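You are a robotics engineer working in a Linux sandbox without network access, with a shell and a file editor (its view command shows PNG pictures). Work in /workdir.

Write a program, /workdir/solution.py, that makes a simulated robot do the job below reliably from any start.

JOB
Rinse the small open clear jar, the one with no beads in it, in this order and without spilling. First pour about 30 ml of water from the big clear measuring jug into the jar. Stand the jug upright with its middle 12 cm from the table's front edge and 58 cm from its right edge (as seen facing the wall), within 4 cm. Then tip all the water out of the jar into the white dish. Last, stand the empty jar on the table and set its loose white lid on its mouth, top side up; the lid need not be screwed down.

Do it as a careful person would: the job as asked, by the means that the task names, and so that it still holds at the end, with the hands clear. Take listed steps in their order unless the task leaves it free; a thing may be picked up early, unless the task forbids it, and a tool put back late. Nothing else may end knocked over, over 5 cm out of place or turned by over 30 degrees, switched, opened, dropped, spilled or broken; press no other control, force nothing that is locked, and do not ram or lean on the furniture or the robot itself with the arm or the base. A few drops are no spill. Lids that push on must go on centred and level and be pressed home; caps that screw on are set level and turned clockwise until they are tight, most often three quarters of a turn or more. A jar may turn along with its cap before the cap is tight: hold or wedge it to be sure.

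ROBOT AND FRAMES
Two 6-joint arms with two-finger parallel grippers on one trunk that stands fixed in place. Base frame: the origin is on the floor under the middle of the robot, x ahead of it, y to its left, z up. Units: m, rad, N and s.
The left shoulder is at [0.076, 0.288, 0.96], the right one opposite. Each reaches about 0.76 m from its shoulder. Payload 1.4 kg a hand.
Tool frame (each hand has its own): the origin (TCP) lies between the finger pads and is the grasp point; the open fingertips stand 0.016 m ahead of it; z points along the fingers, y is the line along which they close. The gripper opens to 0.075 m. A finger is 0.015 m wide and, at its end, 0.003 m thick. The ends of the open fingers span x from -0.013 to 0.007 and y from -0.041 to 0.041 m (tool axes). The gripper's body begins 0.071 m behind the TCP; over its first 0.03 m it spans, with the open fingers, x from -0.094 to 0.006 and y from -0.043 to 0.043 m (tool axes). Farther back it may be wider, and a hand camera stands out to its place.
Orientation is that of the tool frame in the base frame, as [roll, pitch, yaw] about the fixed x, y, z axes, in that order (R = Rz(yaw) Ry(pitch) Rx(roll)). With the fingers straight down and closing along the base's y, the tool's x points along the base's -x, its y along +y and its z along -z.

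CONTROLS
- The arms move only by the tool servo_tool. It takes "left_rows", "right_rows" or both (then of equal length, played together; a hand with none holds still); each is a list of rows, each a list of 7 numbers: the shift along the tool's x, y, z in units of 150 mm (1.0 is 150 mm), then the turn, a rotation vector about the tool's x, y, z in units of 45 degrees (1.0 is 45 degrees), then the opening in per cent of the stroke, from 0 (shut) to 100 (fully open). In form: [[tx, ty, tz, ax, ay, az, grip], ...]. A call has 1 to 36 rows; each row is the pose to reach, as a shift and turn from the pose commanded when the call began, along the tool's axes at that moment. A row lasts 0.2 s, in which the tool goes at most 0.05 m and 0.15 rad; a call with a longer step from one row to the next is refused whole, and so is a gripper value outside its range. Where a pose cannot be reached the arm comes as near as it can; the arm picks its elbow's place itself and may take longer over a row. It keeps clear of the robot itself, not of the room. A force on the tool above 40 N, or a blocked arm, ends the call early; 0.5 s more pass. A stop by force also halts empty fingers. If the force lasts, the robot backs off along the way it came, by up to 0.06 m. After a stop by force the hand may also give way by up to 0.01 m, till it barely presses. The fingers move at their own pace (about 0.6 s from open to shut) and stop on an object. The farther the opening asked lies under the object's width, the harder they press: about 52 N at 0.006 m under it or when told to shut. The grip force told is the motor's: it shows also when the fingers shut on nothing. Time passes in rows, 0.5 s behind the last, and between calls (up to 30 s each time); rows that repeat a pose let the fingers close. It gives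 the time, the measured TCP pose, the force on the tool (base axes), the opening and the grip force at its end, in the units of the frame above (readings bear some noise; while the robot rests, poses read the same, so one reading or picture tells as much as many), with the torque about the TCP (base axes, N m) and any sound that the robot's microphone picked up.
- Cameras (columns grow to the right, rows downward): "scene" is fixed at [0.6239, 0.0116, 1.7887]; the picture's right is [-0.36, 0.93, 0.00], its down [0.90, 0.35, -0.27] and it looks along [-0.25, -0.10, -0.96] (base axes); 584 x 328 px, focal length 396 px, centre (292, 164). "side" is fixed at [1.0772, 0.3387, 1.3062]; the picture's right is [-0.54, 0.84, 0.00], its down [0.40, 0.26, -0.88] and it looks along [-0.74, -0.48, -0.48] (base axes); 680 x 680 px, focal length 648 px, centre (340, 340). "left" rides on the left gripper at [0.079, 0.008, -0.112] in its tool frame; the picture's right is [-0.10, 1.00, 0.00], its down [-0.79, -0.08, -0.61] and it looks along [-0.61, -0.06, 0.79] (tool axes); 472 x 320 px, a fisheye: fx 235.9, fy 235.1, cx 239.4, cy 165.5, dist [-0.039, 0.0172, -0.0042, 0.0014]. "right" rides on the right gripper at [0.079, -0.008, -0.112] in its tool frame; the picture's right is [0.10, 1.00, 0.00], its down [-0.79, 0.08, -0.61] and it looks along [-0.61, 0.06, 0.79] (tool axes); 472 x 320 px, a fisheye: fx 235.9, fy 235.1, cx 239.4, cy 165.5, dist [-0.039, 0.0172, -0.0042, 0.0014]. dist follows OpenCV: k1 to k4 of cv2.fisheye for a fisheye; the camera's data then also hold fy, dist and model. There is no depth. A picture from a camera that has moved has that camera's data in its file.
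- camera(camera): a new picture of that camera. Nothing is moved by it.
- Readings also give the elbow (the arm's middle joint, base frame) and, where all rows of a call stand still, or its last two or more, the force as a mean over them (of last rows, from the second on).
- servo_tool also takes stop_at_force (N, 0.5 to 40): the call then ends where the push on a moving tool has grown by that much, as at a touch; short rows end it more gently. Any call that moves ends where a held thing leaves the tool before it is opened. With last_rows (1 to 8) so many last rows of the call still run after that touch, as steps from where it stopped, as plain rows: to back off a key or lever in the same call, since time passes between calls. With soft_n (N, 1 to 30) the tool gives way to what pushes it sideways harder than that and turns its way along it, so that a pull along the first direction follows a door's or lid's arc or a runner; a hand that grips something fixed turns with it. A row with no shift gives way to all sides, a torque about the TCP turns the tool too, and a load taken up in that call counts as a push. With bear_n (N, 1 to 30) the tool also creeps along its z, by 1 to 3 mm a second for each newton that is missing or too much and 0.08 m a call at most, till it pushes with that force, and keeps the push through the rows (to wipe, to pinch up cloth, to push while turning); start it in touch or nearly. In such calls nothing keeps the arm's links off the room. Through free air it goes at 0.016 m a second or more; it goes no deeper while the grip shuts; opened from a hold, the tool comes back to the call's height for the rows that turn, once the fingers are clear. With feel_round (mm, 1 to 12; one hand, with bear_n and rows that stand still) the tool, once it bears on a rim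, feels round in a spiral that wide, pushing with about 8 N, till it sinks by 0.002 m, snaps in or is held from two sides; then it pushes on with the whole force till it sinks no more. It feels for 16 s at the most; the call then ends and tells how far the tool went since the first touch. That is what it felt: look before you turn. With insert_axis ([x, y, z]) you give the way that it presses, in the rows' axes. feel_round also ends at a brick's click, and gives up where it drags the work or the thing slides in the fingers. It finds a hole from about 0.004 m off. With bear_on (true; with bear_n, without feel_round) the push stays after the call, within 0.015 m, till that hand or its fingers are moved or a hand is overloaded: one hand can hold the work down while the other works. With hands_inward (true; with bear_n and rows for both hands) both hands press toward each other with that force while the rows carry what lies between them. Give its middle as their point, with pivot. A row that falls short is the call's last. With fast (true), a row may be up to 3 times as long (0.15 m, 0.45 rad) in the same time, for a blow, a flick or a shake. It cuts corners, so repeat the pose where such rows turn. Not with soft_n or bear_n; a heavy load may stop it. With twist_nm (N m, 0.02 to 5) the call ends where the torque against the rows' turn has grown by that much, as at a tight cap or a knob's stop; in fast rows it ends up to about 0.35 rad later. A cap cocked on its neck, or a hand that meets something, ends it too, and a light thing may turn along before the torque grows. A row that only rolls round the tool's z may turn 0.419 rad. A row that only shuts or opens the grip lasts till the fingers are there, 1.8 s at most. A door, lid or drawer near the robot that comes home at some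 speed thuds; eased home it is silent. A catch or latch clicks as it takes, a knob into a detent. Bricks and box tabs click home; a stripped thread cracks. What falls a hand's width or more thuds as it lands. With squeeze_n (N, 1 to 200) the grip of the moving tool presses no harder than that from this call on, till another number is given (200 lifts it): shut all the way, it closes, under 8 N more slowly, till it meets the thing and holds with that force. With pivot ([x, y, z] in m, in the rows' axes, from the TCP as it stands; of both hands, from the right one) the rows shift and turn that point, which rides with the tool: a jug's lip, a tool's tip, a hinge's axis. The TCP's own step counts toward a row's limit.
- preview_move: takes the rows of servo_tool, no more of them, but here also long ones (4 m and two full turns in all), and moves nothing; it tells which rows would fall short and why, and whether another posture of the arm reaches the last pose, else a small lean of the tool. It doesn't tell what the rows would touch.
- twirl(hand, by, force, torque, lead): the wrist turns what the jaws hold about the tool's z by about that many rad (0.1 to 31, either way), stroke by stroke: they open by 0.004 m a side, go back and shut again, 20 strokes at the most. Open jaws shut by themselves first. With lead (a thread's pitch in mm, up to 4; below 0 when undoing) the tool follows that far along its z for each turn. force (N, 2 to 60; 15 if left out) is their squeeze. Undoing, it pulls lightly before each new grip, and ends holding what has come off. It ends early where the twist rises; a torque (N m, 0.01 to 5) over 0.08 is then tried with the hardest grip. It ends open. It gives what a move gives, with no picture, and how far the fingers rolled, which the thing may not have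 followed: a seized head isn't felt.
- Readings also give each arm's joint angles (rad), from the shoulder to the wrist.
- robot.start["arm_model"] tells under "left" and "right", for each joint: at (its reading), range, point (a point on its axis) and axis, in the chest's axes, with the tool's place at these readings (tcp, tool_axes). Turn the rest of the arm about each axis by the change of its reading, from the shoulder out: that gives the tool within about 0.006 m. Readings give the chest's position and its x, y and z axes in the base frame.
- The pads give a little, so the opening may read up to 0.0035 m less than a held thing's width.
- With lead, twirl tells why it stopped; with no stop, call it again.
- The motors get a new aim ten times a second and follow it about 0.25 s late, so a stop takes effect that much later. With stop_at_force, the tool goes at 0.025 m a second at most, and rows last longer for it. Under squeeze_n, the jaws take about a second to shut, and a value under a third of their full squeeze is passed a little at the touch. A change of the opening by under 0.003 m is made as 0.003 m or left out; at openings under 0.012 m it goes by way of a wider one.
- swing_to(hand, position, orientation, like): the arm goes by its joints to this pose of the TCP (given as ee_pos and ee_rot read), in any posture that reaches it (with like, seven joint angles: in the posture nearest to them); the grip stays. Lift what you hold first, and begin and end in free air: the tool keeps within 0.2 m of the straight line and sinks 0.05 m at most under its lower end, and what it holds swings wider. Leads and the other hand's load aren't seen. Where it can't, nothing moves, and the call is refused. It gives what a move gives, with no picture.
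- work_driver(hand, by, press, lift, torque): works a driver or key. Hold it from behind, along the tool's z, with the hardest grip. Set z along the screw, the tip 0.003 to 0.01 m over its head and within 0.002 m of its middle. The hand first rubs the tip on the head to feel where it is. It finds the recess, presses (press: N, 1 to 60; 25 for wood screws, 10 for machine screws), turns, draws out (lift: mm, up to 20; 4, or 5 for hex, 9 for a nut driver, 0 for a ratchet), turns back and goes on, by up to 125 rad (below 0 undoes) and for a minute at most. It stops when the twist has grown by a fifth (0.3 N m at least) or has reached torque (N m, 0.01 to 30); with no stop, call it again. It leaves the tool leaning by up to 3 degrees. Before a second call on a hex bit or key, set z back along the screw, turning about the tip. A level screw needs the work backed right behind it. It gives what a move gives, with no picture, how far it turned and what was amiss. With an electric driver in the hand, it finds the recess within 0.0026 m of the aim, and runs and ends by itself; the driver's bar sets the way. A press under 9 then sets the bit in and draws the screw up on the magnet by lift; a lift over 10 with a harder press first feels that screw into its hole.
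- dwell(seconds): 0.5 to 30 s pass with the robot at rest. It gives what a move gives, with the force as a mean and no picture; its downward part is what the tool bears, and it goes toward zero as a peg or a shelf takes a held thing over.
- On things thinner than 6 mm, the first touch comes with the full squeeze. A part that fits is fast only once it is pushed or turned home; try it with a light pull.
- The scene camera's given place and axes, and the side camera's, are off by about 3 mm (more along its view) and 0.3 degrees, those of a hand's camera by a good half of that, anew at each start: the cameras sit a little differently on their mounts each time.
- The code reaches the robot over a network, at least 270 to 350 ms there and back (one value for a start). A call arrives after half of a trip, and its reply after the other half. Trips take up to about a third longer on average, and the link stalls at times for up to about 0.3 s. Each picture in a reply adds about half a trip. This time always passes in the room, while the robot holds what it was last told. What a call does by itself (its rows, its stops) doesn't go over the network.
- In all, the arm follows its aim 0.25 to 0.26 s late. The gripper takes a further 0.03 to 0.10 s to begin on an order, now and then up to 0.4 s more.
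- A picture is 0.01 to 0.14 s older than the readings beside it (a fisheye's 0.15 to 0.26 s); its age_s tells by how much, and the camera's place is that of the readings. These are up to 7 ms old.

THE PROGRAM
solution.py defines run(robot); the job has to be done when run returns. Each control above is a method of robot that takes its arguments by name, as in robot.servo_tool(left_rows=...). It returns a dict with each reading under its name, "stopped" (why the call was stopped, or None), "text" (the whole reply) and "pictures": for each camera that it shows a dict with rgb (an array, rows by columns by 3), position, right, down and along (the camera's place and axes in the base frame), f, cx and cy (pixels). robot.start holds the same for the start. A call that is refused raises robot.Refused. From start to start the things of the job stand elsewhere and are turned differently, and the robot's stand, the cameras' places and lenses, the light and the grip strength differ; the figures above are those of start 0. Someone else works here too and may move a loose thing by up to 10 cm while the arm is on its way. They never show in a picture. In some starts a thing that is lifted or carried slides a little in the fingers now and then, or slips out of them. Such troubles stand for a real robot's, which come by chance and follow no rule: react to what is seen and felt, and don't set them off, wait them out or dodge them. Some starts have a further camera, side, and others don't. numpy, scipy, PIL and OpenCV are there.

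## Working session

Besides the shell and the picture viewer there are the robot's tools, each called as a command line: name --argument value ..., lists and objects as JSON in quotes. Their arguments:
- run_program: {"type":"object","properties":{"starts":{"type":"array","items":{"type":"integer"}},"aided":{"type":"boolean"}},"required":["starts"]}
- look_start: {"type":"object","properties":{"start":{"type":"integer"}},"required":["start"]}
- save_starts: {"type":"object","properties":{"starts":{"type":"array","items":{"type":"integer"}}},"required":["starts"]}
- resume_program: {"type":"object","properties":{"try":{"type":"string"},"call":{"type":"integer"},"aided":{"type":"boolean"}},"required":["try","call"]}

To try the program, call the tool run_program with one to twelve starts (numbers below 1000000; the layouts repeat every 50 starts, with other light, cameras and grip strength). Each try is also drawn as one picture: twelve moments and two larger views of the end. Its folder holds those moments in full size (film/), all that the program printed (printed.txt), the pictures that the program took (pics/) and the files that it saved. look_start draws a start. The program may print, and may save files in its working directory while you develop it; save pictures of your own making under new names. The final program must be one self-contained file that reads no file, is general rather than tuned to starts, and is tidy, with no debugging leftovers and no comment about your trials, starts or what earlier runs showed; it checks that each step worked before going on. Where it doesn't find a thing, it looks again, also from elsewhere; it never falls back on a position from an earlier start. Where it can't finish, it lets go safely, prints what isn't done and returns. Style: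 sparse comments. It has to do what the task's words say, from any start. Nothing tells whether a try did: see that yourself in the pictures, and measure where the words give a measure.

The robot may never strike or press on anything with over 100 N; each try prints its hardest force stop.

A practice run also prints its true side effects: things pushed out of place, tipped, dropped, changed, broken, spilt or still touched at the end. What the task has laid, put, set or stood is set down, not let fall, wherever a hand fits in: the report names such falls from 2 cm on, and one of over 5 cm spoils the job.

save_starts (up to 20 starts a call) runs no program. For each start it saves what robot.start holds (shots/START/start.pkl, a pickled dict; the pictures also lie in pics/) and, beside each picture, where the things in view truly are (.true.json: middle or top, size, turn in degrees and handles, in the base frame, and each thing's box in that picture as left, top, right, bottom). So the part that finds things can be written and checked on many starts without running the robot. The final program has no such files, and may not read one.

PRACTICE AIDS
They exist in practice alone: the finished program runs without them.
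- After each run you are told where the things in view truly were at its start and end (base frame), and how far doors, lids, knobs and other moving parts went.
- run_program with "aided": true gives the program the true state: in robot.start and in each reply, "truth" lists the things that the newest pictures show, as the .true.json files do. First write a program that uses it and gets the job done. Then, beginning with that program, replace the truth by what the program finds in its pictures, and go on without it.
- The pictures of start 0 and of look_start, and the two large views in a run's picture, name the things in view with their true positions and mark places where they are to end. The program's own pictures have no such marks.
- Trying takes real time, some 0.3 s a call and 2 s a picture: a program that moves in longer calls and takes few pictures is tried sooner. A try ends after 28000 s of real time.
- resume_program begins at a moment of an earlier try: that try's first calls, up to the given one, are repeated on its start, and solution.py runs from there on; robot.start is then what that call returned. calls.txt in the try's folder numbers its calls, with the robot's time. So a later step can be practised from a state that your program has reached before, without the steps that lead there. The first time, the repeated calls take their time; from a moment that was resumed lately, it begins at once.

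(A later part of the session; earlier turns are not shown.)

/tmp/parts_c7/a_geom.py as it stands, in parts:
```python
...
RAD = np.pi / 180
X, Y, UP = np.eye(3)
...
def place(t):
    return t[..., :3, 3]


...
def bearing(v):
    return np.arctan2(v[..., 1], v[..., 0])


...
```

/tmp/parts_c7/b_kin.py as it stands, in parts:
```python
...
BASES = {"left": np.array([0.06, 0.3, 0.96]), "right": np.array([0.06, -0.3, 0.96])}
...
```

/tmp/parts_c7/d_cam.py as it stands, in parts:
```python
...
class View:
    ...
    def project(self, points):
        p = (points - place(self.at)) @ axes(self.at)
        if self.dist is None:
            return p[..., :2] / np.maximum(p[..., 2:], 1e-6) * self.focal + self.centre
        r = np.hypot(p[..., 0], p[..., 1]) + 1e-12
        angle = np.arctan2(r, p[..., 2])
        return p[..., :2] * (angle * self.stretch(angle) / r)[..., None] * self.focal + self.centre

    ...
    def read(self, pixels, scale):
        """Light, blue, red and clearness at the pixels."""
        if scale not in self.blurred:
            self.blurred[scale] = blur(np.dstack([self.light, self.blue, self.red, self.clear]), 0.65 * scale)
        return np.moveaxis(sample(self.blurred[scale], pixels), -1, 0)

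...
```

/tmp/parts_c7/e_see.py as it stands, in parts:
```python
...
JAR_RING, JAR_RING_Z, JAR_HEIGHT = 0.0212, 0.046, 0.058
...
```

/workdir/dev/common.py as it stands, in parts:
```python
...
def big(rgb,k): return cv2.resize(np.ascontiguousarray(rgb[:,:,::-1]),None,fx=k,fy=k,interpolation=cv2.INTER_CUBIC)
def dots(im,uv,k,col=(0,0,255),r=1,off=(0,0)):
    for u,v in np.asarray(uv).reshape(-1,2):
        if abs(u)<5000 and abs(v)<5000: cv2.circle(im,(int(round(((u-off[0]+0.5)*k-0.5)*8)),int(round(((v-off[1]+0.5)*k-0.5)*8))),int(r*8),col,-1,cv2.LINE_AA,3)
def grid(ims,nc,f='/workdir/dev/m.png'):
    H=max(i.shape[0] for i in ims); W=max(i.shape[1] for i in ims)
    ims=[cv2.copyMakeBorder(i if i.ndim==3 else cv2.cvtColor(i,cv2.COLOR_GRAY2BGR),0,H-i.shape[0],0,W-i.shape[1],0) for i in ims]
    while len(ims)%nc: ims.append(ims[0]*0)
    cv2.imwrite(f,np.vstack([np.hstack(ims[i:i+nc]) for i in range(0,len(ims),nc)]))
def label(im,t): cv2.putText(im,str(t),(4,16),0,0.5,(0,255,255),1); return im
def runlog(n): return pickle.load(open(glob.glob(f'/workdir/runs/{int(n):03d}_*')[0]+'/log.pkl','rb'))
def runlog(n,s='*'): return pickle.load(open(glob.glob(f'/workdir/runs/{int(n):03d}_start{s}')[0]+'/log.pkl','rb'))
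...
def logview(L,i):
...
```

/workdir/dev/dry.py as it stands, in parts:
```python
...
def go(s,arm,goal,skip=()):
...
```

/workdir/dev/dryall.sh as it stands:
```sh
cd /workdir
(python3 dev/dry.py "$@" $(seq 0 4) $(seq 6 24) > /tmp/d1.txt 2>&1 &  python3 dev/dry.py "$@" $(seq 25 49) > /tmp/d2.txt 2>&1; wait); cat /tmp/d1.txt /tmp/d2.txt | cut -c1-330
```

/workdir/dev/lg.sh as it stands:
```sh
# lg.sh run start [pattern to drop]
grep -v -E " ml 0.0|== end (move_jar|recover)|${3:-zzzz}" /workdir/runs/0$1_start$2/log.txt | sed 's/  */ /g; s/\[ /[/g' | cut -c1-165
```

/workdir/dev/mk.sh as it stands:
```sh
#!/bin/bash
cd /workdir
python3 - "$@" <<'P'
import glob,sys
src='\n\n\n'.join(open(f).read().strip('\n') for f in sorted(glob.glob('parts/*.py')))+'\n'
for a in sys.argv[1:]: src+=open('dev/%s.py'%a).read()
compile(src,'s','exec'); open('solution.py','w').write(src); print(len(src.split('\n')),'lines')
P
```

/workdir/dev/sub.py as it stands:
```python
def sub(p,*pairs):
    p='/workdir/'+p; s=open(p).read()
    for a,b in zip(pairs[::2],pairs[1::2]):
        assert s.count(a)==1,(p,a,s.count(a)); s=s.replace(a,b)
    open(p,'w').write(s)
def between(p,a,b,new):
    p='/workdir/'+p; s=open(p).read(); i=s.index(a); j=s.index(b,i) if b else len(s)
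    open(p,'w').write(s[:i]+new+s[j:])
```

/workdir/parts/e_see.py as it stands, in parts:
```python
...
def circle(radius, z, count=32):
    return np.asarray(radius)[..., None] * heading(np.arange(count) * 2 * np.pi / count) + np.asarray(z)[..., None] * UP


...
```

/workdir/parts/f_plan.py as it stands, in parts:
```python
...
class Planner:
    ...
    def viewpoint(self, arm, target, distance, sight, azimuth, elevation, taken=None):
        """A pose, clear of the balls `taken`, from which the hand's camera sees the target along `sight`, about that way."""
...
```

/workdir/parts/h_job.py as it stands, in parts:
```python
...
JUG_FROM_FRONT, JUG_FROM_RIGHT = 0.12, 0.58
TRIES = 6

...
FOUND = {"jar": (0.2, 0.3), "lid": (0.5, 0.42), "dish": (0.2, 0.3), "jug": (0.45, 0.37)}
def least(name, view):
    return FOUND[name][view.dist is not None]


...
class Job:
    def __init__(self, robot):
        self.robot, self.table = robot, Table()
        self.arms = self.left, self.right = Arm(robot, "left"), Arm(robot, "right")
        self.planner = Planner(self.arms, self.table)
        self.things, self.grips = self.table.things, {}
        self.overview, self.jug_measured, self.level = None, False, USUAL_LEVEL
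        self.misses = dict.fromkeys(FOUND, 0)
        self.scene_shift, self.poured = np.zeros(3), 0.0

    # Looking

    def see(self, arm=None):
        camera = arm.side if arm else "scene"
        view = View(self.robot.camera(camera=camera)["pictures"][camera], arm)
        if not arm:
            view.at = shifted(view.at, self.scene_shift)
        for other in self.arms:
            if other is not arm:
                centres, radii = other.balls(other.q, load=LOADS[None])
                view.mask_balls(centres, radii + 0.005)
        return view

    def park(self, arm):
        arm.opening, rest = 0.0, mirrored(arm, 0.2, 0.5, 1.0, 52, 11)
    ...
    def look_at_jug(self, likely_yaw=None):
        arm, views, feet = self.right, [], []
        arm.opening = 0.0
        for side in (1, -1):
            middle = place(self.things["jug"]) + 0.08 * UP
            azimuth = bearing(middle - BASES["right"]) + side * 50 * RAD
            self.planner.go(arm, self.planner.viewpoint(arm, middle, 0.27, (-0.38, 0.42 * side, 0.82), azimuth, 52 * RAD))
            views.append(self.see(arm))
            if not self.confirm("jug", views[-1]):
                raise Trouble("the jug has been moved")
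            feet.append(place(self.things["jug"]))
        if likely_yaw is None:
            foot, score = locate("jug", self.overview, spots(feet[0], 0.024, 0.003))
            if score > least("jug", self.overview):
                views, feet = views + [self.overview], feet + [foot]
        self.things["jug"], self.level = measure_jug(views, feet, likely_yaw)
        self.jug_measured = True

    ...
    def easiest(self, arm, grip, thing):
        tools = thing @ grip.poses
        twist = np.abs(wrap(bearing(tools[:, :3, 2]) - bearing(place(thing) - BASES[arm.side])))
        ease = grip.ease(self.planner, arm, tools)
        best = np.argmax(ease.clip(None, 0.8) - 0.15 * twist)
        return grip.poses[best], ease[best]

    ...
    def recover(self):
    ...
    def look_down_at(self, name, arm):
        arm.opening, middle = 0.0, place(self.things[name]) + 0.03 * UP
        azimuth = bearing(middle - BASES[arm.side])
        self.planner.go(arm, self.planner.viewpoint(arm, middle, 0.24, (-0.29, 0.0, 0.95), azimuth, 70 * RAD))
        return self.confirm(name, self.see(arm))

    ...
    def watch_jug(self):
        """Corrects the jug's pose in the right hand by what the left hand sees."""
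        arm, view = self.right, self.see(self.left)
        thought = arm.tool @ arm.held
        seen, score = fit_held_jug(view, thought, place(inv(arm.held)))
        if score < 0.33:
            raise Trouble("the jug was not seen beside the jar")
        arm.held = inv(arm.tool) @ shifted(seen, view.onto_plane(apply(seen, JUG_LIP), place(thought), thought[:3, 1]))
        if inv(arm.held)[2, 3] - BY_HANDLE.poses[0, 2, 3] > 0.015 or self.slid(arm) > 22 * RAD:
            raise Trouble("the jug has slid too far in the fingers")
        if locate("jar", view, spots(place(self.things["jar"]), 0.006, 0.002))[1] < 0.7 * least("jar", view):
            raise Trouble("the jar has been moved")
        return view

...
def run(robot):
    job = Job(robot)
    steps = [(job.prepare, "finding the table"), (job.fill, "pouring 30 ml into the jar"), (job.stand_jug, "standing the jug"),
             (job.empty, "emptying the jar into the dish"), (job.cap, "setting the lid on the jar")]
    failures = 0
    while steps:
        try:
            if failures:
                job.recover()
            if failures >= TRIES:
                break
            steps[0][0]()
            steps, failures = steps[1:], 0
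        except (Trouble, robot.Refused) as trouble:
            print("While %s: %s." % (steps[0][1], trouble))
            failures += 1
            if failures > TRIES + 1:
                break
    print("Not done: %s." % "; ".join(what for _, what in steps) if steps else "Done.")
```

```bash
cd /workdir; cat > /tmp/e.py <<'P'
exec(open('dev/sub.py').read())
sub('parts/h_job.py','TRIES = 6','TRIES = 8',
'[1] < 0.7 * least("jar", view):','[1] < 0.85 * least("jar", view):',
'''        self.misses = dict.fromkeys(FOUND, 0)
''','''        self.misses, self.failures = dict.fromkeys(FOUND, 0), 0
''',
'''    # Looking

''','''    # Looking

    def facing(self, arm, point):
        """The bearing along which to look at a point or reach for it; each new attempt comes from another side."""
        return bearing(point - BASES[arm.side]) + (0, 0.4, -0.4)[self.failures % 3]

''',
'azimuth = bearing(middle - BASES["right"]) + side * 50 * RAD','azimuth = self.facing(arm, middle) + side * 50 * RAD',
'bearing(tools[:, :3, 2]) - bearing(place(thing) - BASES[arm.side])))','bearing(tools[:, :3, 2]) - self.facing(arm, place(thing))))',
'''        azimuth = bearing(middle - BASES[arm.side])
        self.planner.go(arm, self.planner.viewpoint(arm, middle, 0.24, (-0.29, 0.0, 0.95), azimuth, 70 * RAD))''',
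'''        self.planner.go(arm, self.planner.viewpoint(arm, middle, 0.24, (-0.29, 0.0, 0.95), self.facing(arm, middle), 70 * RAD))''')
between('parts/h_job.py','    failures = 0\n    while steps:','    print("Not done: %s." % "; "','''    while steps and job.failures <= TRIES + 1:
        try:
            if job.failures:
                job.recover()
            if job.failures >= TRIES:
                break
            steps[0][0]()
            steps, job.failures = steps[1:], 0
        except (Trouble, robot.Refused) as trouble:
            print("While %s: %s." % (steps[0][1], trouble))
            job.failures += 1
''')
P
python3 /tmp/e.py; export OMP_NUM_THREADS=1; bash dev/dryall.sh move 2>&1 | cut -c1-200 | tail -40; sed -n 80,110p dev/dry.py; dev/mk.sh hooks
```

```text
0 lRJlc; 1 Jlc; 2 RJlc; 3 t277 p49 cpu5 rim jug jarl (high jar 54) lid []
4 lRJlc; 6 lRJlc; 7 t282 p48 cpu5 rim jug jarl (high jar 50) lid []
8 t304 p49 cpu5 jarl rim jug jarl (high jar 31) lid []
9 lRJlc; 10 t305 p54 cpu5 jarl rim jug jarl (high jar 51) lid []
11 t290 p53 cpu4 jarl rim jug jarl (tilt jar 0.12) lid []
12 RJlc; 13 lRJlc; 14 Jlc; 15 lJlc; 16 t249 p42 cpu3 jarl rim jug jarl ['the jar cannot be tipped over the dish.']
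17 lRJlc; 18 t190 p39 cpu2 jarl jug jarl ['the jar cannot be tipped over the dish.']
19 RJlc; 20 RJlc; 21 RJlc; 22 lJlc; 23 lRJlc; 24 lRJlc; 25 lRJlc; 26 t255 p47 cpu3 jarl jug jarl (high jar 46) lid []
27 Jlc; 28 lRJlc; 29 RJlc; 30 lRJlc; 31 Jlc; 32 lJlc; 33 lRJlc; 34 lRJlc; 35 lRJlc; 36 lJlc; 37 lJlc; 38 RJlc; 39 lRJlc; 40 t229 p46 cpu3 jug jarl (high jar 43) lid []
41 t294 p55 cpu4 jarl rim jug jarl (high jar 38) lid []
42 t200 p39 cpu2 jarl jug jarl ['the jar cannot be tipped over the dish.']
43 t171 p38 cpu2 jug jarl ['the jar cannot be tipped over the dish.']
44 Jlc; 45 RJlc; 46 t301 p50 cpu5 jarl rim jug jarl (high jar 35) lid []
47 RJlc; 48 RRJlc; 49 lRJlc; 
    if not all(k in T for k in('water jug','spare bead jar','jar lid')): continue
    RB=Robot(d,T); t0=time.time(); out=io.StringIO()
    if MOVE:
        rnd=np.random.default_rng(st)
        for n in('jar','lid','dish'):
            for _ in range(50):
                p=shifted(RB.th[n],heading(rnd.uniform(0,7))*rnd.uniform(0.05,0.1))
                if RB.tb[0]-0.365<p[0,3]<RB.tb[0]-0.06 and all(apart(p,RB.th[m])>(0.1 if m=='jug' else 0.07) for m in RB.th if m!=n): RB.th[n]=p; break
    th0=dict(RB.th)
    try:
        with contextlib.redirect_stdout(out): run(RB)
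    except Exception: print(traceback.format_exc()[-900:]); break
    txt=[l for l in out.getvalue().split('\n') if l and not l.startswith(('About','Done'))]
    if txt or any(e[0]=='(' for e in RB.ev) or len(S)<15: print(st,'t%.0f p%d cpu%.0f'%(RB.t,RB.pics,time.time()-t0),' '.join(RB.ev)[:200],[t.split(': ')[1] for t in txt[:1]])
    else: print(st,''.join(dict(rim='R',jug='J',jarl='l',jarr='r',lid='c')[e] for e in RB.ev),end='; ')
    if 'draw' in args:
        im=np.full((250,400,3),255,'u1'); PX=lambda p: (int(215-p[1]*500),int(240-(p[0]-0.2)*500)); C=dict(jug=(255,0,0),jar=(0,0,255),lid=(0,0,0),dish=(0,160,0))
        cv2.line(im,PX((RB.tb[0]-.4,-1)),PX((RB.tb[0]-.4,1)),(150,150,150))
        for x,y,r in((.3,-.08,.035),(.28,-.13,.035)): cv2.circle(im,PX((RB.tb[0]-.4+x,RB.tb[1]+y)),int(r*500),(200,200,200),-1)
        for n in C:
            r=int(POSTS[n][2]*500); cv2.circle(im,PX(place(th0[n])),r,C[n],1); cv2.circle(im,PX(place(RB.th[n])),r,C[n],2)
        cv2.line(im,PX(place(th0['jug'])),PX(apply(th0['jug'],-0.1*X)),C['jug'])
        for n,p,w,t in RB.tr:
            cv2.polylines(im,[np.array([PX(q) for q in p])],False,C[n]); cv2.line(im,PX(w),PX(t),(0,200,255))
        IMS.append(cv2.putText(im,str(st),(4,16),0,0.6,(0,0,0))); grid(IMS,3)
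1597 lines
```

```bash
cd /workdir; cat > /tmp/t.py <<'P'
import sys; sys.argv=['x','move','16','18','42','43']
src=open('dev/dry.py').read().replace("    th0=dict(RB.th)\n","    th0=dict(RB.th); print({k:place(v)[:2].round(3) for k,v in th0.items()},RB.tb,'orig dish',T['sorting dish']['centre'])\n")
exec(src)
P
python3 /tmp/t.py
```

```text
{'jug': array([ 0.551, -0.143]), 'jar': array([0.532, 0.096]), 'lid': array([0.482, 0.152]), 'dish': array([0.702, 0.203])} [0.8, 0.1, 0.76] orig dish [0.61, 0.218, 0.772]
16 t249 p42 cpu3 jarl rim jug jarl ['the jar cannot be tipped over the dish.']
{'jug': array([ 0.497, -0.255]), 'jar': array([0.606, 0.1  ]), 'lid': array([0.479, 0.2  ]), 'dish': array([0.69 , 0.275])} [0.8, 0.05, 0.76] orig dish [0.622, 0.237, 0.772]
18 t190 p39 cpu2 jarl jug jarl ['the jar cannot be tipped over the dish.']
{'jug': array([ 0.665, -0.173]), 'jar': array([0.598, 0.031]), 'lid': array([0.582, 0.177]), 'dish': array([0.704, 0.4  ])} [0.8, 0.1, 0.76] orig dish [0.626, 0.339, 0.772]
42 t200 p39 cpu2 jarl jug jarl ['the jar cannot be tipped over the dish.']
{'jug': array([ 0.611, -0.298]), 'jar': array([ 0.518, -0.048]), 'lid': array([0.465, 0.05 ]), 'dish': array([0.681, 0.043])} [0.8, 0.0, 0.76] orig dish [0.648, 0.097, 0.772]
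43 t171 p38 cpu2 jug jarl ['the jar cannot be tipped over the dish.']
```

run_program --starts '[10,12,17,18,19,20,22,24,25,26]' --aided true

```text
start 10: the program ran to its end; ended at 592 s after 241 calls; force stops 0; side effects: jar spare/cap was dropped, not set down; picture: runs/031_start10/film.png
truly, at the start (base frame, m): water jug middle [0.547, -0.223, 0.832], turned -49.0 degrees; spare bead jar middle [0.591, 0.091, 0.789], turned -119.0 degrees; work table top [0.75, 0.1, 0.76], turned -90.0 degrees; sorting dish middle [0.503, 0.348, 0.772], turned 33.0 degrees; jar lid middle [0.45, 0.2, 0.766], turned -90.0 degrees; sponge middle [0.68, -0.43, 0.776]; brass bangle middle [0.72, -0.32, 0.762], turned -90.0 degrees; steel bangle middle [0.75, -0.235, 0.762], turned -90.0 degrees; round-nose pliers handle middle [0.632, -0.005, 0.766], turned to -0.0 degrees (shut 0.0, open 15.0); round-nose pliers middle [0.657, -0.001, 0.766], turned -90.0 degrees
truly, at the end (base frame, m): water jug middle [0.471, -0.066, 0.832], turned -122.0 degrees; spare bead jar middle [0.51, 0.123, 0.789], turned -149.0 degrees; work table top [0.75, 0.1, 0.76], turned -90.0 degrees; sorting dish middle [0.503, 0.348, 0.772], turned 33.0 degrees; jar lid middle [0.419, 0.154, 0.766], turned -111.0 degrees
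truly, parts that move: round-nose pliers handle turns from 0 (shut) to 15 (open) degrees: -0 at the start, -0 to -0 on the way, -0 at the end
About 31 ml are in the jar.
While setting the lid on the jar: the lid is not on the jar.
While setting the lid on the jar: the lid was not found.
While setting the lid on the jar: the lid was not found.
While setting the lid on the jar: the lid was not found.
While setting the lid on the jar: the lid was not found.
While setting the lid on the jar: the lid was not found.
While setting the lid on the jar: the lid was not found.
While setting the lid on the jar: the lid was not found.
Not done: setting the lid on the jar.

start 12: the program ran to its end; ended at 589 s after 243 calls; force stops 0; side effects: jar spare/cap on the floor; jar spare/cap was dropped, not set down; picture: runs/031_start12/film.png
truly, at the start (base frame, m): water jug middle [0.49, -0.288, 0.832], turned 82.0 degrees; spare bead jar middle [0.445, -0.008, 0.789], turned 129.0 degrees; work table top [0.75, 0.0, 0.76], turned -90.0 degrees; sorting dish middle [0.547, 0.191, 0.772], turned -22.0 degrees; jar lid middle [0.45, 0.1, 0.766], turned -90.0 degrees; sorting dish middle [0.68, 0.33, 0.772], turned -90.0 degrees; ear hook middle [0.692, 0.155, 0.761], turned -35.0 degrees; kitchen scale tare button middle [0.624, 0.565, 0.779], slid to -0.0 (shut 0.0, open 0.002); sponge middle [0.68, -0.53, 0.776]; ear hook middle [0.733, 0.137, 0.761], turned -151.0 degrees; ear hook middle [0.737, 0.141, 0.761], turned -1.0 degrees; ear hook middle [0.705, 0.076, 0.761], turned -29.0 degrees; sorting dish middle [0.76, 0.42, 0.772], turned -90.0 degrees; bead link middle [0.722, 0.063, 0.763], turned 66.0 degrees; ear hook middle [0.721,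 0.05, 0.761], turned -5.0 degrees; ear hook middle [0.72, 0.045, 0.761], turned -92.0 degrees
truly, at the end (base frame, m): water jug middle [0.475, -0.156, 0.832], turned -112.0 degrees; spare bead jar middle [0.425, 0.191, 0.789], turned -131.0 degrees; work table top [0.75, 0.0, 0.76], turned -90.0 degrees; sorting dish middle [0.547, 0.191, 0.772], turned -22.0 degrees; jar lid middle [0.469, 0.237, 0.006], turned -133.0 degrees
truly, parts that move: kitchen scale tare button slides from 0 (shut) to 2 (open) mm: -0 at the start, -0 to -0 on the way, -0 at the end; round-nose pliers handle turns from 0 (shut) to 15 (open) degrees: -0 at the start, -0 to -0 on the way, -0 at the end
About 30 ml are in the jar.
While setting the lid on the jar: the lid is not on the jar.
While setting the lid on the jar: the lid was not found.
While setting the lid on the jar: the lid was not found.
While setting the lid on the jar: the lid was not found.
While setting the lid on the jar: the lid was not found.
While setting the lid on the jar: the lid was not found.
While setting the lid on the jar: the lid was not found.
While setting the lid on the jar: the lid was not found.
Not done: setting the lid on the jar.

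start 17: the program ran to its end; ended at 460 s after 200 calls; force stops 0; side effects: none; picture: runs/031_start17/film.png
truly, at the start (base frame, m): water jug middle [0.377, -0.216, 0.832], turned 54.0 degrees; spare bead jar middle [0.469, 0.164, 0.789], turned -50.0 degrees; work table top [0.7, 0.05, 0.76], turned -90.0 degrees; sorting dish middle [0.465, 0.332, 0.772], turned 63.0 degrees; jar lid middle [0.4, 0.15, 0.766], turned -90.0 degrees; brass bangle middle [0.67, -0.37, 0.762], turned -90.0 degrees; steel bangle middle [0.7, -0.285, 0.762], turned -90.0 degrees; sponge middle [0.63, -0.48, 0.776]; round-nose pliers handle middle [0.582, -0.055, 0.766], turned to -0.0 degrees (shut 0.0, open 15.0); round-nose pliers middle [0.607, -0.051, 0.766], turned -90.0 degrees; gift box lid middle [0.82, -0.31, 0.781], turned -90.0 degrees; gift box middle [0.82, -0.31, 0.773], turned -90.0 degrees; heart charm middle [0.8, -0.122, 0.77], turned 20.0 degrees; cleaner time key middle [0.836, -0.444, 0.802], slid to -0.0 (shut 0.0, open 0.002); heart charm middle [0.834, -0.145, 0.77], turned -65.0 degrees; phone middle [0.822, -0.104, 0.764], turned -105.0 degrees
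truly, at the end (base frame, m): water jug middle [0.411, -0.118, 0.832], turned -120.0 degrees; spare bead jar middle [0.396, 0.246, 0.789], turned -90.0 degrees; work table top [0.7, 0.05, 0.76], turned -90.0 degrees; sorting dish middle [0.465, 0.332, 0.772], turned 63.0 degrees; jar lid middle [0.396, 0.246, 0.818], turned -89.0 degrees; kitchen scale tare button middle [0.574, 0.615, 0.779], slid to -0.0 (shut 0.0, open 0.002)
truly, parts that move: round-nose pliers handle turns from 0 (shut) to 15 (open) degrees: -0 at the start, -0 to -0 on the way, -0 at the end; cleaner time key slides from 0 (shut) to 2 (open) mm: -0 at the start, -0 to -0 on the way, -0 at the end; bead drop turns from -125 (shut) to 125 (open) degrees: -101.1 at the start, -101.1 to -101.1 on the way, -101.1 at the end; bead drop turns from -125 (shut) to 125 (open) degrees: 101 at the start, 101 to 101 on the way, 101 at the end; bead drop turns from -125 (shut) to 125 (open) degrees: -67.2 at the start, -67.2 to -67.2 on the way, -67.2 at the end; kitchen scale tare button slides from 0 (shut) to 2 (open) mm: -0 at the start, -0 to -0 on the way, -0 at the end; cleaner start key slides from 0 (shut) to 2 (open) mm: -0 at the start, -0 to -0 on the way, -0 at the end; bead drop turns from -125 (shut) to 125 (open) degrees: -101.1 at the start, -101.1 to -101.1 on the way, -101.1 at the end
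About 30 ml are in the jar.
While emptying the jar into the dish: the jar is not where it was.
While emptying the jar into the dish: the jar is not where it was.
Done.

start 18: the program ran to its end; ended at 315 s after 153 calls; force stops 0; side effects: none; picture: runs/031_start18/film.png
truly, at the start (base frame, m): water jug middle [0.488, -0.267, 0.832], turned -126.0 degrees; spare bead jar middle [0.687, 0.071, 0.789], turned -74.0 degrees; work table top [0.8, 0.05, 0.76], turned -90.0 degrees; sorting dish middle [0.622, 0.237, 0.772], turned -1.0 degrees; jar lid middle [0.5, 0.15, 0.766], turned -90.0 degrees
truly, at the end (base frame, m): water jug middle [0.516, -0.115, 0.832], turned -120.0 degrees; spare bead jar middle [0.472, 0.066, 0.789], turned -88.0 degrees; work table top [0.8, 0.05, 0.76], turned -90.0 degrees; sorting dish middle [0.622, 0.237, 0.772], turned -1.0 degrees; jar lid middle [0.472, 0.066, 0.818], turned -92.0 degrees
truly, parts that move: round-nose pliers handle turns from 0 (shut) to 15 (open) degrees: -0 at the start, -0 to -0 on the way, -0 at the end; flat-nose pliers handle turns from 0 (shut) to 24 (open) degrees: -0 at the start, -0 to -0 on the way, -0 at the end
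About 35 ml are in the jar.
Done.

start 19: the program ran to its end; ended at 345 s after 158 calls; force stops 0; side effects: none; picture: runs/031_start19/film.png
truly, at the start (base frame, m): water jug middle [0.464, -0.225, 0.832], turned -66.0 degrees; spare bead jar middle [0.327, 0.116, 0.789], turned 71.0 degrees; work table top [0.7, 0.05, 0.76], turned -90.0 degrees; sorting dish middle [0.495, 0.305, 0.772], turned 76.0 degrees; jar lid middle [0.4, 0.15, 0.766], turned -90.0 degrees; sponge middle [0.63, -0.48, 0.776]; round-nose pliers handle middle [0.582, -0.055, 0.766], turned to -0.0 degrees (shut 0.0, open 15.0); brass bangle middle [0.67, -0.37, 0.762], turned -90.0 degrees; round-nose pliers middle [0.607, -0.051, 0.766], turned -90.0 degrees; steel bangle middle [0.7, -0.285, 0.762], turned -90.0 degrees
truly, at the end (base frame, m): water jug middle [0.423, -0.127, 0.832], turned -111.0 degrees; spare bead jar middle [0.402, 0.063, 0.789], turned 21.0 degrees; work table top [0.7, 0.05, 0.76], turned -90.0 degrees; sorting dish middle [0.495, 0.305, 0.772], turned 76.0 degrees; jar lid middle [0.402, 0.063, 0.818], turned -89.0 degrees
truly, parts that move: round-nose pliers handle turns from 0 (shut) to 15 (open) degrees: -0 at the start, -0 to -0 on the way, -0 at the end; kitchen scale tare button slides from 0 (shut) to 2 (open) mm: -0 at the start, -0 to -0 on the way, -0 at the end; cleaner start key slides from 0 (shut) to 2 (open) mm: -0 at the start, -0 to -0 on the way, -0 at the end; bead drop turns from -125 (shut) to 125 (open) degrees: -101.1 at the start, -101.1 to -101.1 on the way, -101.1 at the end; flat-nose pliers handle turns from 0 (shut) to 24 (open) degrees: -0 at the start, -0 to -0 on the way, -0 at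 the end; bead drop turns from -125 (shut) to 144 (open) degrees: 135.7 at the start, 135.7 to 135.7 on the way, 135.7 at the end; bead drop turns from -125 (shut) to 125 (open) degrees: -101.1 at the start, -101.1 to -101.1 on the way, -101.1 at the end; top drawer unit drawer slides from 0 (shut) to 455 (open) mm: 0 at the start, 0 to 0 on the way, 0 at the end
About 27 ml are in the jar.
Done.

start 20: the program ran to its end; ended at 472 s after 215 calls; force stops 0; side effects: none; picture: runs/031_start20/film.png
truly, at the start (base frame, m): water jug middle [0.408, -0.192, 0.832], turned 40.0 degrees; spare bead jar middle [0.502, 0.028, 0.789], turned 21.0 degrees; work table top [0.7, 0.05, 0.76], turned -90.0 degrees; sorting dish middle [0.511, 0.214, 0.772], turned -156.0 degrees; jar lid middle [0.4, 0.15, 0.766], turned -90.0 degrees; brass bangle middle [0.67, -0.37, 0.762], turned -90.0 degrees; steel bangle middle [0.7, -0.285, 0.762], turned -90.0 degrees; sponge middle [0.63, -0.48, 0.776]; round-nose pliers handle middle [0.582, -0.055, 0.766], turned to -0.0 degrees (shut 0.0, open 15.0); round-nose pliers middle [0.607, -0.051, 0.766], turned -90.0 degrees; gift box lid middle [0.82, -0.31, 0.781], turned -90.0 degrees; gift box middle [0.82, -0.31, 0.773], turned -90.0 degrees; cleaner time key middle [0.836, -0.444, 0.802], slid to -0.0 (shut 0.0, open 0.002); phone middle [0.822, -0.104, 0.764], turned -105.0 degrees; ear hook middle [0.671, 0.07, 0.761], turned 9.0 degrees; ear hook middle [0.67, 0.069, 0.761], turned -166.0 degrees
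truly, at the end (base frame, m): water jug middle [0.419, -0.114, 0.832], turned -121.0 degrees; spare bead jar middle [0.381, 0.067, 0.789], turned -58.0 degrees; work table top [0.7, 0.05, 0.76], turned -90.0 degrees; sorting dish middle [0.511, 0.214, 0.772], turned -156.0 degrees; jar lid middle [0.381, 0.067, 0.818], turned -92.0 degrees
truly, parts that move: round-nose pliers handle turns from 0 (shut) to 15 (open) degrees: -0 at the start, -0 to -0 on the way, -0 at the end; cleaner time key slides from 0 (shut) to 2 (open) mm: -0 at the start, -0 to -0 on the way, -0 at the end; flat-nose pliers handle turns from 0 (shut) to 24 (open) degrees: -0 at the start, -0 to -0 on the way, -0 at the end
While pouring 30 ml into the jar: the jug's handle is out of reach.
About 30 ml are in the jar.
Done.

start 22: the program ran to its end; ended at 554 s after 221 calls; force stops 1, the hardest at 40 N; side effects: none; picture: runs/031_start22/film.png
truly, at the start (base frame, m): water jug middle [0.496, -0.204, 0.832], turned -146.0 degrees; spare bead jar middle [0.592, 0.038, 0.789], turned -144.0 degrees; work table top [0.75, 0.05, 0.76], turned -90.0 degrees; sorting dish middle [0.605, 0.236, 0.772], turned 3.0 degrees; jar lid middle [0.45, 0.15, 0.766], turned -90.0 degrees
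truly, at the end (base frame, m): water jug middle [0.472, -0.112, 0.832], turned -130.0 degrees; spare bead jar middle [0.606, 0.322, 0.789], turned -118.0 degrees; work table top [0.75, 0.05, 0.76], turned -90.0 degrees; sorting dish middle [0.605, 0.236, 0.772], turned 3.0 degrees; jar lid middle [0.45, 0.15, 0.766], turned -90.0 degrees
truly, parts that move: round-nose pliers handle turns from 0 (shut) to 15 (open) degrees: -0 at the start, -0 to -0 on the way, -0 at the end; bead drop turns from -125 (shut) to 125 (open) degrees: -101.1 at the start, -101.1 to -101.1 on the way, -101.1 at the end; kitchen scale tare button slides from 0 (shut) to 2 (open) mm: -0 at the start, -0 to -0 on the way, -0 at the end
About 32 ml are in the jar.
While standing the jug: the right arm stopped: out of reach.
While emptying the jar into the dish: the left arm stopped: stopped in row 14 (left hand): the force on the tool passed its limit at 40 N (the readings are from after the stop); the commanded pose is now the measured one.
While emptying the jar into the dish: the dish was not found.
While emptying the jar into the dish: the dish was not found.
While emptying the jar into the dish: the dish was not found.
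While emptying the jar into the dish: the dish was not found.
While emptying the jar into the dish: the dish was not found.
While emptying the jar into the dish: the dish was not found.
While emptying the jar into the dish: the dish was not found.
Not done: emptying the jar into the dish; setting the lid on the jar.

start 24: the program ran to its end; ended at 650 s after 263 calls; force stops 0; side effects: none; picture: runs/031_start24/film.png
truly, at the start (base frame, m): water jug middle [0.545, -0.239, 0.832], turned 94.0 degrees; spare bead jar middle [0.658, 0.018, 0.789], turned -78.0 degrees; work table top [0.8, 0.0, 0.76], turned -90.0 degrees; sorting dish middle [0.62, 0.181, 0.772], turned -70.0 degrees; jar lid middle [0.5, 0.1, 0.766], turned -90.0 degrees
truly, at the end (base frame, m): water jug middle [0.526, -0.17, 0.832], turned -119.0 degrees; spare bead jar middle [0.509, 0.193, 0.789], turned -104.0 degrees; work table top [0.8, 0.0, 0.76], turned -90.0 degrees; sorting dish middle [0.619, 0.177, 0.772], turned -69.0 degrees; jar lid middle [0.443, 0.236, 0.766], turned -140.0 degrees
truly, parts that move: round-nose pliers handle turns from 0 (shut) to 15 (open) degrees: -0 at the start, -0 to -0 on the way, -0 at the end; bead drop turns from -125 (shut) to 125 (open) degrees: -101.1 at the start, -101.1 to -101.1 on the way, -101.1 at the end
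While pouring 30 ml into the jar: the jug has slid too far in the fingers.
About 27 ml are in the jar.
While setting the lid on the jar: the lid is not on the jar.
While setting the lid on the jar: the lid was not found.
While setting the lid on the jar: the lid was not found.
While setting the lid on the jar: the lid was not found.
While setting the lid on the jar: the lid was not found.
While setting the lid on the jar: the lid was not found.
While setting the lid on the jar: the lid was not found.
While setting the lid on the jar: the lid was not found.
Not done: setting the lid on the jar.

start 25: the program ran to its end; ended at 581 s after 229 calls; force stops 0; side effects: jar spare/cap was dropped, not set down; picture: runs/031_start25/film.png
truly, at the start (base frame, m): water jug middle [0.524, -0.282, 0.832], turned 95.0 degrees; spare bead jar middle [0.592, -0.034, 0.789], turned -70.0 degrees; work table top [0.75, 0.0, 0.76], turned -90.0 degrees; sorting dish middle [0.534, 0.12, 0.772], turned -108.0 degrees; jar lid middle [0.45, 0.1, 0.766], turned -90.0 degrees
truly, at the end (base frame, m): water jug middle [0.462, -0.168, 0.832], turned -139.0 degrees; spare bead jar middle [0.447, 0.199, 0.789], turned 40.0 degrees; work table top [0.75, 0.0, 0.76], turned -90.0 degrees; sorting dish middle [0.534, 0.12, 0.772], turned -108.0 degrees; jar lid middle [0.377, 0.249, 0.766], turned -170.0 degrees
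truly, parts that move: kitchen scale tare button slides from 0 (shut) to 2 (open) mm: -0 at the start, -0 to -0 on the way, -0 at the end; round-nose pliers handle turns from 0 (shut) to 15 (open) degrees: -0 at the start, -0 to -0 on the way, -0 at the end; bead drop turns from -125 (shut) to 125 (open) degrees: -101.1 at the start, -101.1 to -101.1 on the way, -101.1 at the end; flat-nose pliers handle turns from 0 (shut) to 24 (open) degrees: -0 at the start, -0 to -0 on the way, -0 at the end; bead drop turns from -125 (shut) to 133 (open) degrees: 125.6 at the start, 125.6 to 125.6 on the way, 125.6 at the end; bead drop turns from -125 (shut) to 144 (open) degrees: 135.7 at the start, 135.7 to 135.7 on the way, 135.7 at the end; bead drop turns from -125 (shut) to 125 (open) degrees: -101.1 at the start, -101.1 to -101.1 on the way, -101.1 at the end
About 28 ml are in the jar.
While setting the lid on the jar: the lid is not on the jar.
While setting the lid on the jar: the lid was not found.
While setting the lid on the jar: the lid was not found.
While setting the lid on the jar: the lid was not found.
While setting the lid on the jar: the lid was not found.
While setting the lid on the jar: the lid was not found.
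While setting the lid on the jar: the lid was not found.
While setting the lid on the jar: the lid was not found.
Not done: setting the lid on the jar.

start 26: the program ran to its end; ended at 320 s after 148 calls; force stops 0; side effects: none; picture: runs/031_start26/film.png
truly, at the start (base frame, m): water jug middle [0.605, -0.26, 0.832], turned 151.0 degrees; spare bead jar middle [0.464, 0.053, 0.789], turned -161.0 degrees; work table top [0.8, 0.05, 0.76], turned -90.0 degrees; sorting dish middle [0.573, 0.288, 0.772], turned -91.0 degrees; jar lid middle [0.5, 0.15, 0.766], turned -90.0 degrees; sponge middle [0.73, -0.48, 0.776]; round-nose pliers handle middle [0.682, -0.055, 0.766], turned to -0.0 degrees (shut 0.0, open 15.0); brass bangle middle [0.77, -0.37, 0.762], turned -90.0 degrees; round-nose pliers middle [0.707, -0.051, 0.766], turned -90.0 degrees; steel bangle middle [0.8, -0.285, 0.762], turned -90.0 degrees
truly, at the end (base frame, m): water jug middle [0.521, -0.118, 0.832], turned -122.0 degrees; spare bead jar middle [0.478, 0.246, 0.789], turned 148.0 degrees; work table top [0.8, 0.05, 0.76], turned -90.0 degrees; sorting dish middle [0.573, 0.288, 0.772], turned -91.0 degrees; jar lid middle [0.478, 0.246, 0.818], turned -96.0 degrees
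truly, parts that move: round-nose pliers handle turns from 0 (shut) to 15 (open) degrees: -0 at the start, -0 to -0 on the way, -0 at the end; flat-nose pliers handle turns from 0 (shut) to 24 (open) degrees: -0 at the start, -0 to -0 on the way, -0 at the end; bead drop turns from -125 (shut) to 144 (open) degrees: 135.7 at the start, 135.7 to 135.7 on the way, 135.7 at the end; kitchen scale tare button slides from 0 (shut) to 2 (open) mm: -0 at the start, -0 to -0 on the way, -0 at the end
About 26 ml are in the jar.
Done.
```

```bash
cd /workdir; cat > dev/lidlog.sh <<'P'
r=$1; shift; for s in $@; do echo "--- $s"; bash dev/lg.sh $r $s | sed -n '/end empty/,$p' | grep -v "confirm lid\|reach\|== end\|survey\|not found" | sed 's/lid_seen //; s/like //; s/(.true., array(//; s/ t[0-9]* / /' | awk '/held lid/{sub(/.*held lid - jar/," held"); printf "%s",$0; next}{printf "\n%s",$0}' | cut -c1-150; echo; done
P
bash dev/lidlog.sh 31 10 12 24 25 17 18 19 20 26
```

```text
--- 10

146 [0.61] [0.1 0.1 1.6] tilt 0.0 z -0.1 0.27 [-60., 77., 0.]), 0)
148 lift lid left w 0.0440 weight 0.0 track [-0.5 0.2 -1.9]
150 [0.53] [2.7 0.5 2.4] tilt 0.7 z 82.7 0.05 [1., -4., 82.]), 1) held [1.8 -1.6 82.7]
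150 confirm jar True 0.45/0.45 [1.5 1.1 4.9]
152 [0.51] [3.7 -1.2 0.5] tilt 1.2 z 70.0 0.05 [-1., 2., 71.]), 1) held [-0.7 0.4 70. ]
154 [0.5] [4.6 -0.7 -0.6] tilt 1.5 z 66.8 0.05 [-1., 1., 69.]), 1) held [1.4 0.8 66.8]
156 [0.5] [5.7 -0.5 0. ] tilt 2.1 z 64.5 0.06 [-2., -1., 66.]), 0) held [1.8 -0.8 64.5]
158 [0.53] [4. -2. -0.1] tilt 2.2 z 61.4 0.05 [-1., 2., 63.]), 0) held [-0.1 -0.8 61.4]
160 [0.51] [3.9 -1.5 -0. ] tilt 1.0 z 59.4 0.05 [-2., 3., 61.]), 0) held [-1. 0.2 59.4]
162 [0.47] [5.7 -0.5 -0.2] tilt 1.5 z 59.3 0.06 [-12., 6., 61.]), 1) held [0.2 2.4 59.3]
164 [0.5] [3.8 -0.5 -0.4] tilt 1.0 z 61.1 0.06 [-12., 4., 63.]), 1) held [-2.5 -0.6 61.1]
168 set_lid jar [-7.9 3.8 1.6]
169 [0.42] [87.5 -27.9 46.1] tilt 2.7 z 44.6 0.09 [-91., 31., 0.]), 180)
169 TROUBLE in cap : the lid is not on the jar

--- 12

152 [0.68] [-0.8 -6.6 -0.5] tilt 0.0 z -1.6 0.60 [25., -91., 0.]), 0)
154 lift lid left w 0.0440 weight 0.0 track [-1.8 0.4 -3.7]
156 [0.58] [0.5 -8. -0.7] tilt 0.6 z 84.2 0.05 [0., 0., 86.]), 0) held [-1.6 -5.3 84.2]
156 confirm jar True 0.41/0.41 [0.2 -7.9 0.1]
158 [0.58] [1.1 -8.4 -1.9] tilt 1.1 z 74.6 0.05 [0., 0., 76.]), 0) held [0.5 -0.1 74.6]
160 [0.56] [1.6 -6. -2.2] tilt 0.9 z 65.3 0.06 [0., 2., 67.]), 0) held [1.6 3.7 65.3]
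162 [0.55] [2.1 -6.1 -2.6] tilt 1.0 z 60.7 0.06 [-2., 1., 63.]), 0) held [-0. -0.2 60.7]
164 [0.56] [1.6 -6.9 -2.6] tilt 0.4 z 59.9 0.07 [-10., 6., 62.]), 0) held [-0.3 -0.5 59.9]
166 [0.52] [2.4 -7. -3.5] tilt 0.6 z 59.5 0.07 [-10., 7., 62.]), 0) held [-0.3 0.1 59.5]
169 SOUND heard: thud
170 set_lid jar [-8.3 0.6 -0.6]
171 [0.41] [-48. -48.9 808. ] tilt 4.9 z 48.6 0.09 [44., 46., -760.]), 180)
171 TROUBLE in cap : the lid is not on the jar

--- 24

166 [0.66] [1.5 -0.3 -0.1] tilt 0.0 z -2.7 0.12 [-9., -93., 0.]), 0)
168 lift lid left w 0.0439 weight 0.0 track [-2.8 0.1 -4.6]
170 [0.43] [1.9 -0.8 -0.5] tilt 1.1 z 86.9 0.02 [-2., 4., 90.]), 1) held [-0.7 1.8 86.9]
170 confirm jar True 0.56/0.56 [2.2 -1.3 -1.8]
172 [0.42] [2.5 0.3 -1.3] tilt 1.9 z 72.2 0.02 [3., -2., 73.]), 0) held [4.3 -0.7 72.2]
174 [0.37] [1.9 -0.8 -1.2] tilt 1.3 z 62.1 0.02 [-2., 2., 63.]), 0) held [-1.8 1. 62.1]
176 [0.45] [2.7 0.9 -0.5] tilt 1.5 z 60.7 0.02 [-11., 0., 61.]), 1) held [-0.5 -1.1 60.7]
178 [0.4] [2.2 -1. -1.3] tilt 1.4 z 61.0 0.02 [-10., 4., 62.]), 1) held [0.1 -0.4 61. ]
180 [0.42] [2.2 0.3 -0.4] tilt 1.9 z 62.8 0.02 [-11., 2., 63.]), 0) held [-0.2 0.9 62.8]
182 [0.44] [2.1 -0.6 -0.8] tilt 1.3 z 61.4 0.02 [-11., 5., 62.]), 1) held [-0.9 1. 61.4]
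184 [0.43] [1.6 0.5 -1.5] tilt 1.6 z 61.7 0.02 [-11., 1., 63.]), 1) held [-1. -0.8 61.7]
186 [0.41] [0. -0.5 0. ] tilt 2.0 z 62.2 0.02 [-9., 4., 62.]), 0) held [0. -0.1 62.2]
190 set_lid jar [-9. 3.5 -0.2]
191 [0.37] [60.1 -43.4 53.9] tilt 2.3 z 54.0 0.08 [-66., 43., 0.]), 180)
191 TROUBLE in cap : the lid is not on the jar

--- 25

132 [0.58] [-3.1 -2. 1.5] tilt 0.0 z -0.1 0.37 [3., -99., 0.]), 0)
134 lift lid left w 0.0436 weight 0.0 track [-1.3 -0.8 -3.1]
136 [0.52] [-1.1 -1.8 1. ] tilt 0.5 z 86.3 0.03 [2., 2., 87.]), 0) held [0.5 1.7 86.3]
136 confirm jar True 0.53/0.53 [1.1 -2.2 -1.7]
138 [0.52] [0.2 -1.1 0.9] tilt 0.5 z 73.5 0.04 [0., -3., 74.]), 0) held [0.9 -2. 73.5]
140 [0.5] [-0.3 -1.9 -0.7] tilt 1.0 z 64.9 0.04 [0., 2., 67.]), 0) held [-0.1 1.1 64.9]
142 [0.48] [-0.3 -0. -0.4] tilt 1.0 z 62.4 0.03 [-1., -1., 64.]), 0) held [0. 0.5 62.4]
144 [0.48] [0.4 -1.4 -0.2] tilt 1.3 z 59.2 0.04 [-2., 1., 61.]), 0) held [-0.9 -1.1 59.2]
146 [0.53] [0.9 -1.4 -0.1] tilt 1.7 z 59.5 0.04 [-4., 3., 61.]), 1) held [-0.9 1. 59.5]
148 [0.48] [1.5 -0.7 -0.6] tilt 1.3 z 61.8 0.04 [0., -3., 64.]), 0) held [2. -0. 61.8]
150 [0.53] [2.1 -1.9 -1. ] tilt 2.1 z 59.5 0.03 [-1., 1., 62.]), 0) held [1.7 -0.3 59.5]
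152 [0.53] [2.4 -1.5 -1.6] tilt 2.0 z 59.8 0.04 [-4., 2., 63.]), 0) held [-1.4 0.6 59.8]
156 set_lid jar [-0.2 -0.1 1.5]
157 [0.46] [71.2 -52.9 42.4] tilt 3.8 z 40.9 0.06 [-70., 50., 0.]), 180)
157 TROUBLE in cap : the lid is not on the jar

--- 17

174 [0.7] [1.8 -2.6 1. ] tilt 0.0 z 1.6 1.00 [5., -94., 0.]), 0)
176 lift lid left w 0.0437 weight 0.0 track [-1.8 -0.1 -2.3]
178 [0.54] [1.5 -2. 1.5] tilt 1.0 z 85.1 0.09 [1., 3., 83.]), 0) held [0.9 1.1 85.1]
178 confirm jar True 0.41/0.41 [1.8 -1.4 1.7]
180 [0.52] [0.4 -1. 0.3] tilt 1.1 z 73.3 0.10 [0., -3., 74.]), 0) held [-1.8 -2.1 73.3]
182 [0.53] [1.6 -1.7 1. ] tilt 1.0 z 66.1 0.11 [0., 2., 66.]), 1) held [0.1 1.2 66.1]
184 [0.54] [0.8 -1.3 1. ] tilt 1.0 z 63.0 0.13 [2., 1., 63.]), 1) held [1.3 0.7 63. ]
186 [0.52] [1.1 -1.4 1.5] tilt 1.1 z 61.4 0.12 [0., -1., 61.]), 0) held [-0.3 -2.1 61.4]
188 [0.5] [1.3 -2.5 0.4] tilt 1.3 z 57.5 0.12 [0., 3., 58.]), 0) held [-1.2 0.4 57.5]
192 set_lid jar [1.9 1. 0.9]
193 [0.69] [3. -2.3 1.3] tilt 7.0 z 55.4 1.00 [2., 3., 55.]), 12)
199 [0.79] [3.1 -2.7 1.1] tilt 1.9 z 52.2 1.00 [0., 0., 52.]), 0)

--- 18

135 [0.63] [2.3 -1.6 0.3] tilt 0.1 z -1.6 0.38 [26., 86., 0.]), 0)
137 lift lid left w 0.0439 weight 0.0 track [-2.2 0.4 -5.3]
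139 [0.47] [4.5 -0.3 1.7] tilt 1.5 z 81.9 0.06 [0., -4., 82.]), 2) held [1. 0.4 81.9]
139 confirm jar True 0.33/0.33 [4.2 -1.1 2.6]
141 [0.54] [4.2 -2. 0.7] tilt 1.1 z 77.5 0.05 [2., 0., 77.]), 1) held [0.8 0. 77.5]
143 [0.5] [3.9 -0.9 1. ] tilt 1.1 z 67.8 0.06 [1., -1., 67.]), 1) held [0.7 0.7 67.8]
145 [0.53] [4.9 -1.2 0.2] tilt 1.2 z 58.0 0.06 [0., 0., 58.]), 1) held [0.1 0.3 58. ]
147 [0.53] [4.5 -2.2 1. ] tilt 1.5 z 57.6 0.07 [0., 1., 57.]), 2) held [-2.2 0.2 57.6]
151 set_lid jar [4.5 -2.3 0.3]
152 [0.8] [4.6 -2.8 1.3] tilt 0.5 z 53.0 1.00 [0., 0., 52.]), 0)

--- 19

136 [0.69] [-2.3 -1.9 -0.7] tilt 0.1 z -0.3 0.08 [-1., 87., 0.]), 0)
138 lift lid left w 0.0435 weight 0.0 track [-1.3 -0.8 -2.3]
140 [0.47] [-0.6 -2.6 -0.1] tilt 0.8 z 83.3 0.03 [1., -5., 83.]), 0) held [1.3 -1.5 83.3]
140 confirm jar True 0.39/0.39 [-1.5 -3.2 2.2]
142 [0.52] [-0.7 -3.2 -0.7] tilt 0.8 z 74.0 0.03 [1., -1., 74.]), 0) held [-0.4 -0.6 74. ]
144 [0.52] [0.3 -3.3 -1.3] tilt 1.2 z 69.5 0.03 [0., -1., 70.]), 0) held [0.9 -0.3 69.5]
146 [0.51] [-0.2 -3.6 -1.2] tilt 0.8 z 60.5 0.03 [0., 1., 61.]), 0) held [0.1 0.6 60.5]
150 set_lid jar [-0.8 -2.4 -0.7]
151 [0.77] [-0.4 -4.8 -1.4] tilt 9.2 z 54.3 1.00 [1., 1., 55.]), 11)
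157 [0.79] [-0.9 -5. 0.4] tilt 0.8 z 53.2 1.00 [0., 0., 52.]), 0)

--- 20

191 [0.68] [-3.4 -3.2 -0.8] tilt 0.0 z -0.8 0.29 [19., 83., 0.]), 0)
193 lift lid left w 0.0440 weight 0.0 track [-0.8 -0.6 -1.5]
195 [0.48] [-1.9 -3.6 -0.9] tilt 0.7 z 84.1 0.05 [0., -4., 85.]), 0) held [2.8 -3.9 84.1]
195 confirm jar True 0.43/0.43 [-1.5 -5.3 -1.6]
197 [0.48] [-2.3 -5. -1.7] tilt 0.7 z 73.3 0.05 [-1., 1., 74.]), 0) held [-1.4 1.4 73.3]
199 [0.47] [-1.3 -4.7 -1.7] tilt 0.8 z 68.2 0.05 [-2., 0., 69.]), 0) held [-0.3 0.9 68.2]
201 [0.5] [-2. -5.8 -2. ] tilt 1.1 z 58.9 0.05 [1., 0., 60.]), 0) held [1.4 -1.4 58.9]
203 [0.47] [-2. -5.3 -1.3] tilt 1.1 z 60.6 0.05 [-1., 1., 61.]), 0) held [-0.3 -0.8 60.6]
207 set_lid jar [-2.4 -3.6 -0.9]
208 [0.68] [-1.8 -7.1 -0. ] tilt 14.5 z 54.9 1.00 [-4., 3., 54.]), 20)
214 [0.72] [-1.4 -4.3 0.9] tilt 0.3 z 53.8 0.96 [0., 0., 52.]), 0)

--- 26

126 [0.68] [1.4 -0.7 -1.8] tilt 0.0 z -0.5 0.55 [23., -96., 0.]), 0)
128 lift lid left w 0.0442 weight 0.0 track [-2.7 0. -3.8]
130 [0.54] [0.3 -2.5 -2.6] tilt 0.6 z 82.7 0.04 [-2., -4., 84.]), 0) held [-1.4 -2.8 82.7]
130 confirm jar True 0.47/0.47 [2.4 -3. -3.7]
132 [0.51] [2.1 -0.6 -3.8] tilt 0.2 z 76.2 0.05 [3., 3., 78.]), 0) held [3.9 5.1 76.2]
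134 [0.54] [1.7 0. -3.9] tilt 0.5 z 65.1 0.06 [0., -1., 67.]), 0) held [0.3 -0.8 65.1]
136 [0.56] [2.1 -0.7 -3.7] tilt 0.5 z 63.1 0.06 [-1., 2., 65.]), 0) held [0.3 -0.5 63.1]
140 set_lid jar [1.1 0.9 -1.7]
141 [0.66] [2.8 -0. -1. ] tilt 13.2 z 54.7 1.00 [-3., 4., 54.]), 20)
147 [0.86] [0. 1.9 -1.7] tilt 3.0 z 51.9 1.00 [0., 0., 52.]), 0)
```

```bash
cd /workdir; wc -l dev/cap.py; head -c 600 dev/cap.py; cat > /tmp/t.py <<'P'
exec(open('dev/common.py').read())
ims=[]
for run,s,idx in ((31,12,(156,160,162,164)),(31,25,(138,140,144,152)),(31,24,(170,172,174,176))):
    L=runlog(run,s)
    for i in idx:
        v=logview(L,i); p=place(L[i+1][3]['things']['jar']); uv=v.project(p+UP*.045); k=3; w=55; u0,v0=int(uv[0]-w),int(max(0,uv[1]-w))
        c=big(v.rgb[v0:v0+2*w,u0:u0+2*w],k); dots(c,v.project(p+circle(JAR_RING,JAR_RING_Z,24)),k,(0,0,255),0.8,(u0,v0)); ims.append(label(c,'%d %d'%(s,i)))
grid(ims,4)
P
python3 /tmp/t.py
```

```text
14 dev/cap.py
exec(open('dev/common.py').read())
np.set_printoptions(precision=1)
ims=[]; run=sys.argv[1]
for s in sys.argv[2:]:
    L=runlog(run,s); print('start',s)
    for i,(n,kw,r,nt) in enumerate(L):
        if not nt.get('where','').startswith('cap'): continue
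        t=tr(r,'jar lid'); j=tr(r,'spare bead jar'); a=nt['arms']['left']
        if n!='camera':
            A=arm_of(r,'left',a['skew']); P=A.tool@a['held'] if a['holds'] else A.tool
            print(i,nt['where'][4:],'w %.4f'%r['left_gripper_width'],np.array(r['left_force']),'lid-jar',t and j and (np.array(t['centre'])-j['centre']+UP*.023)*
```

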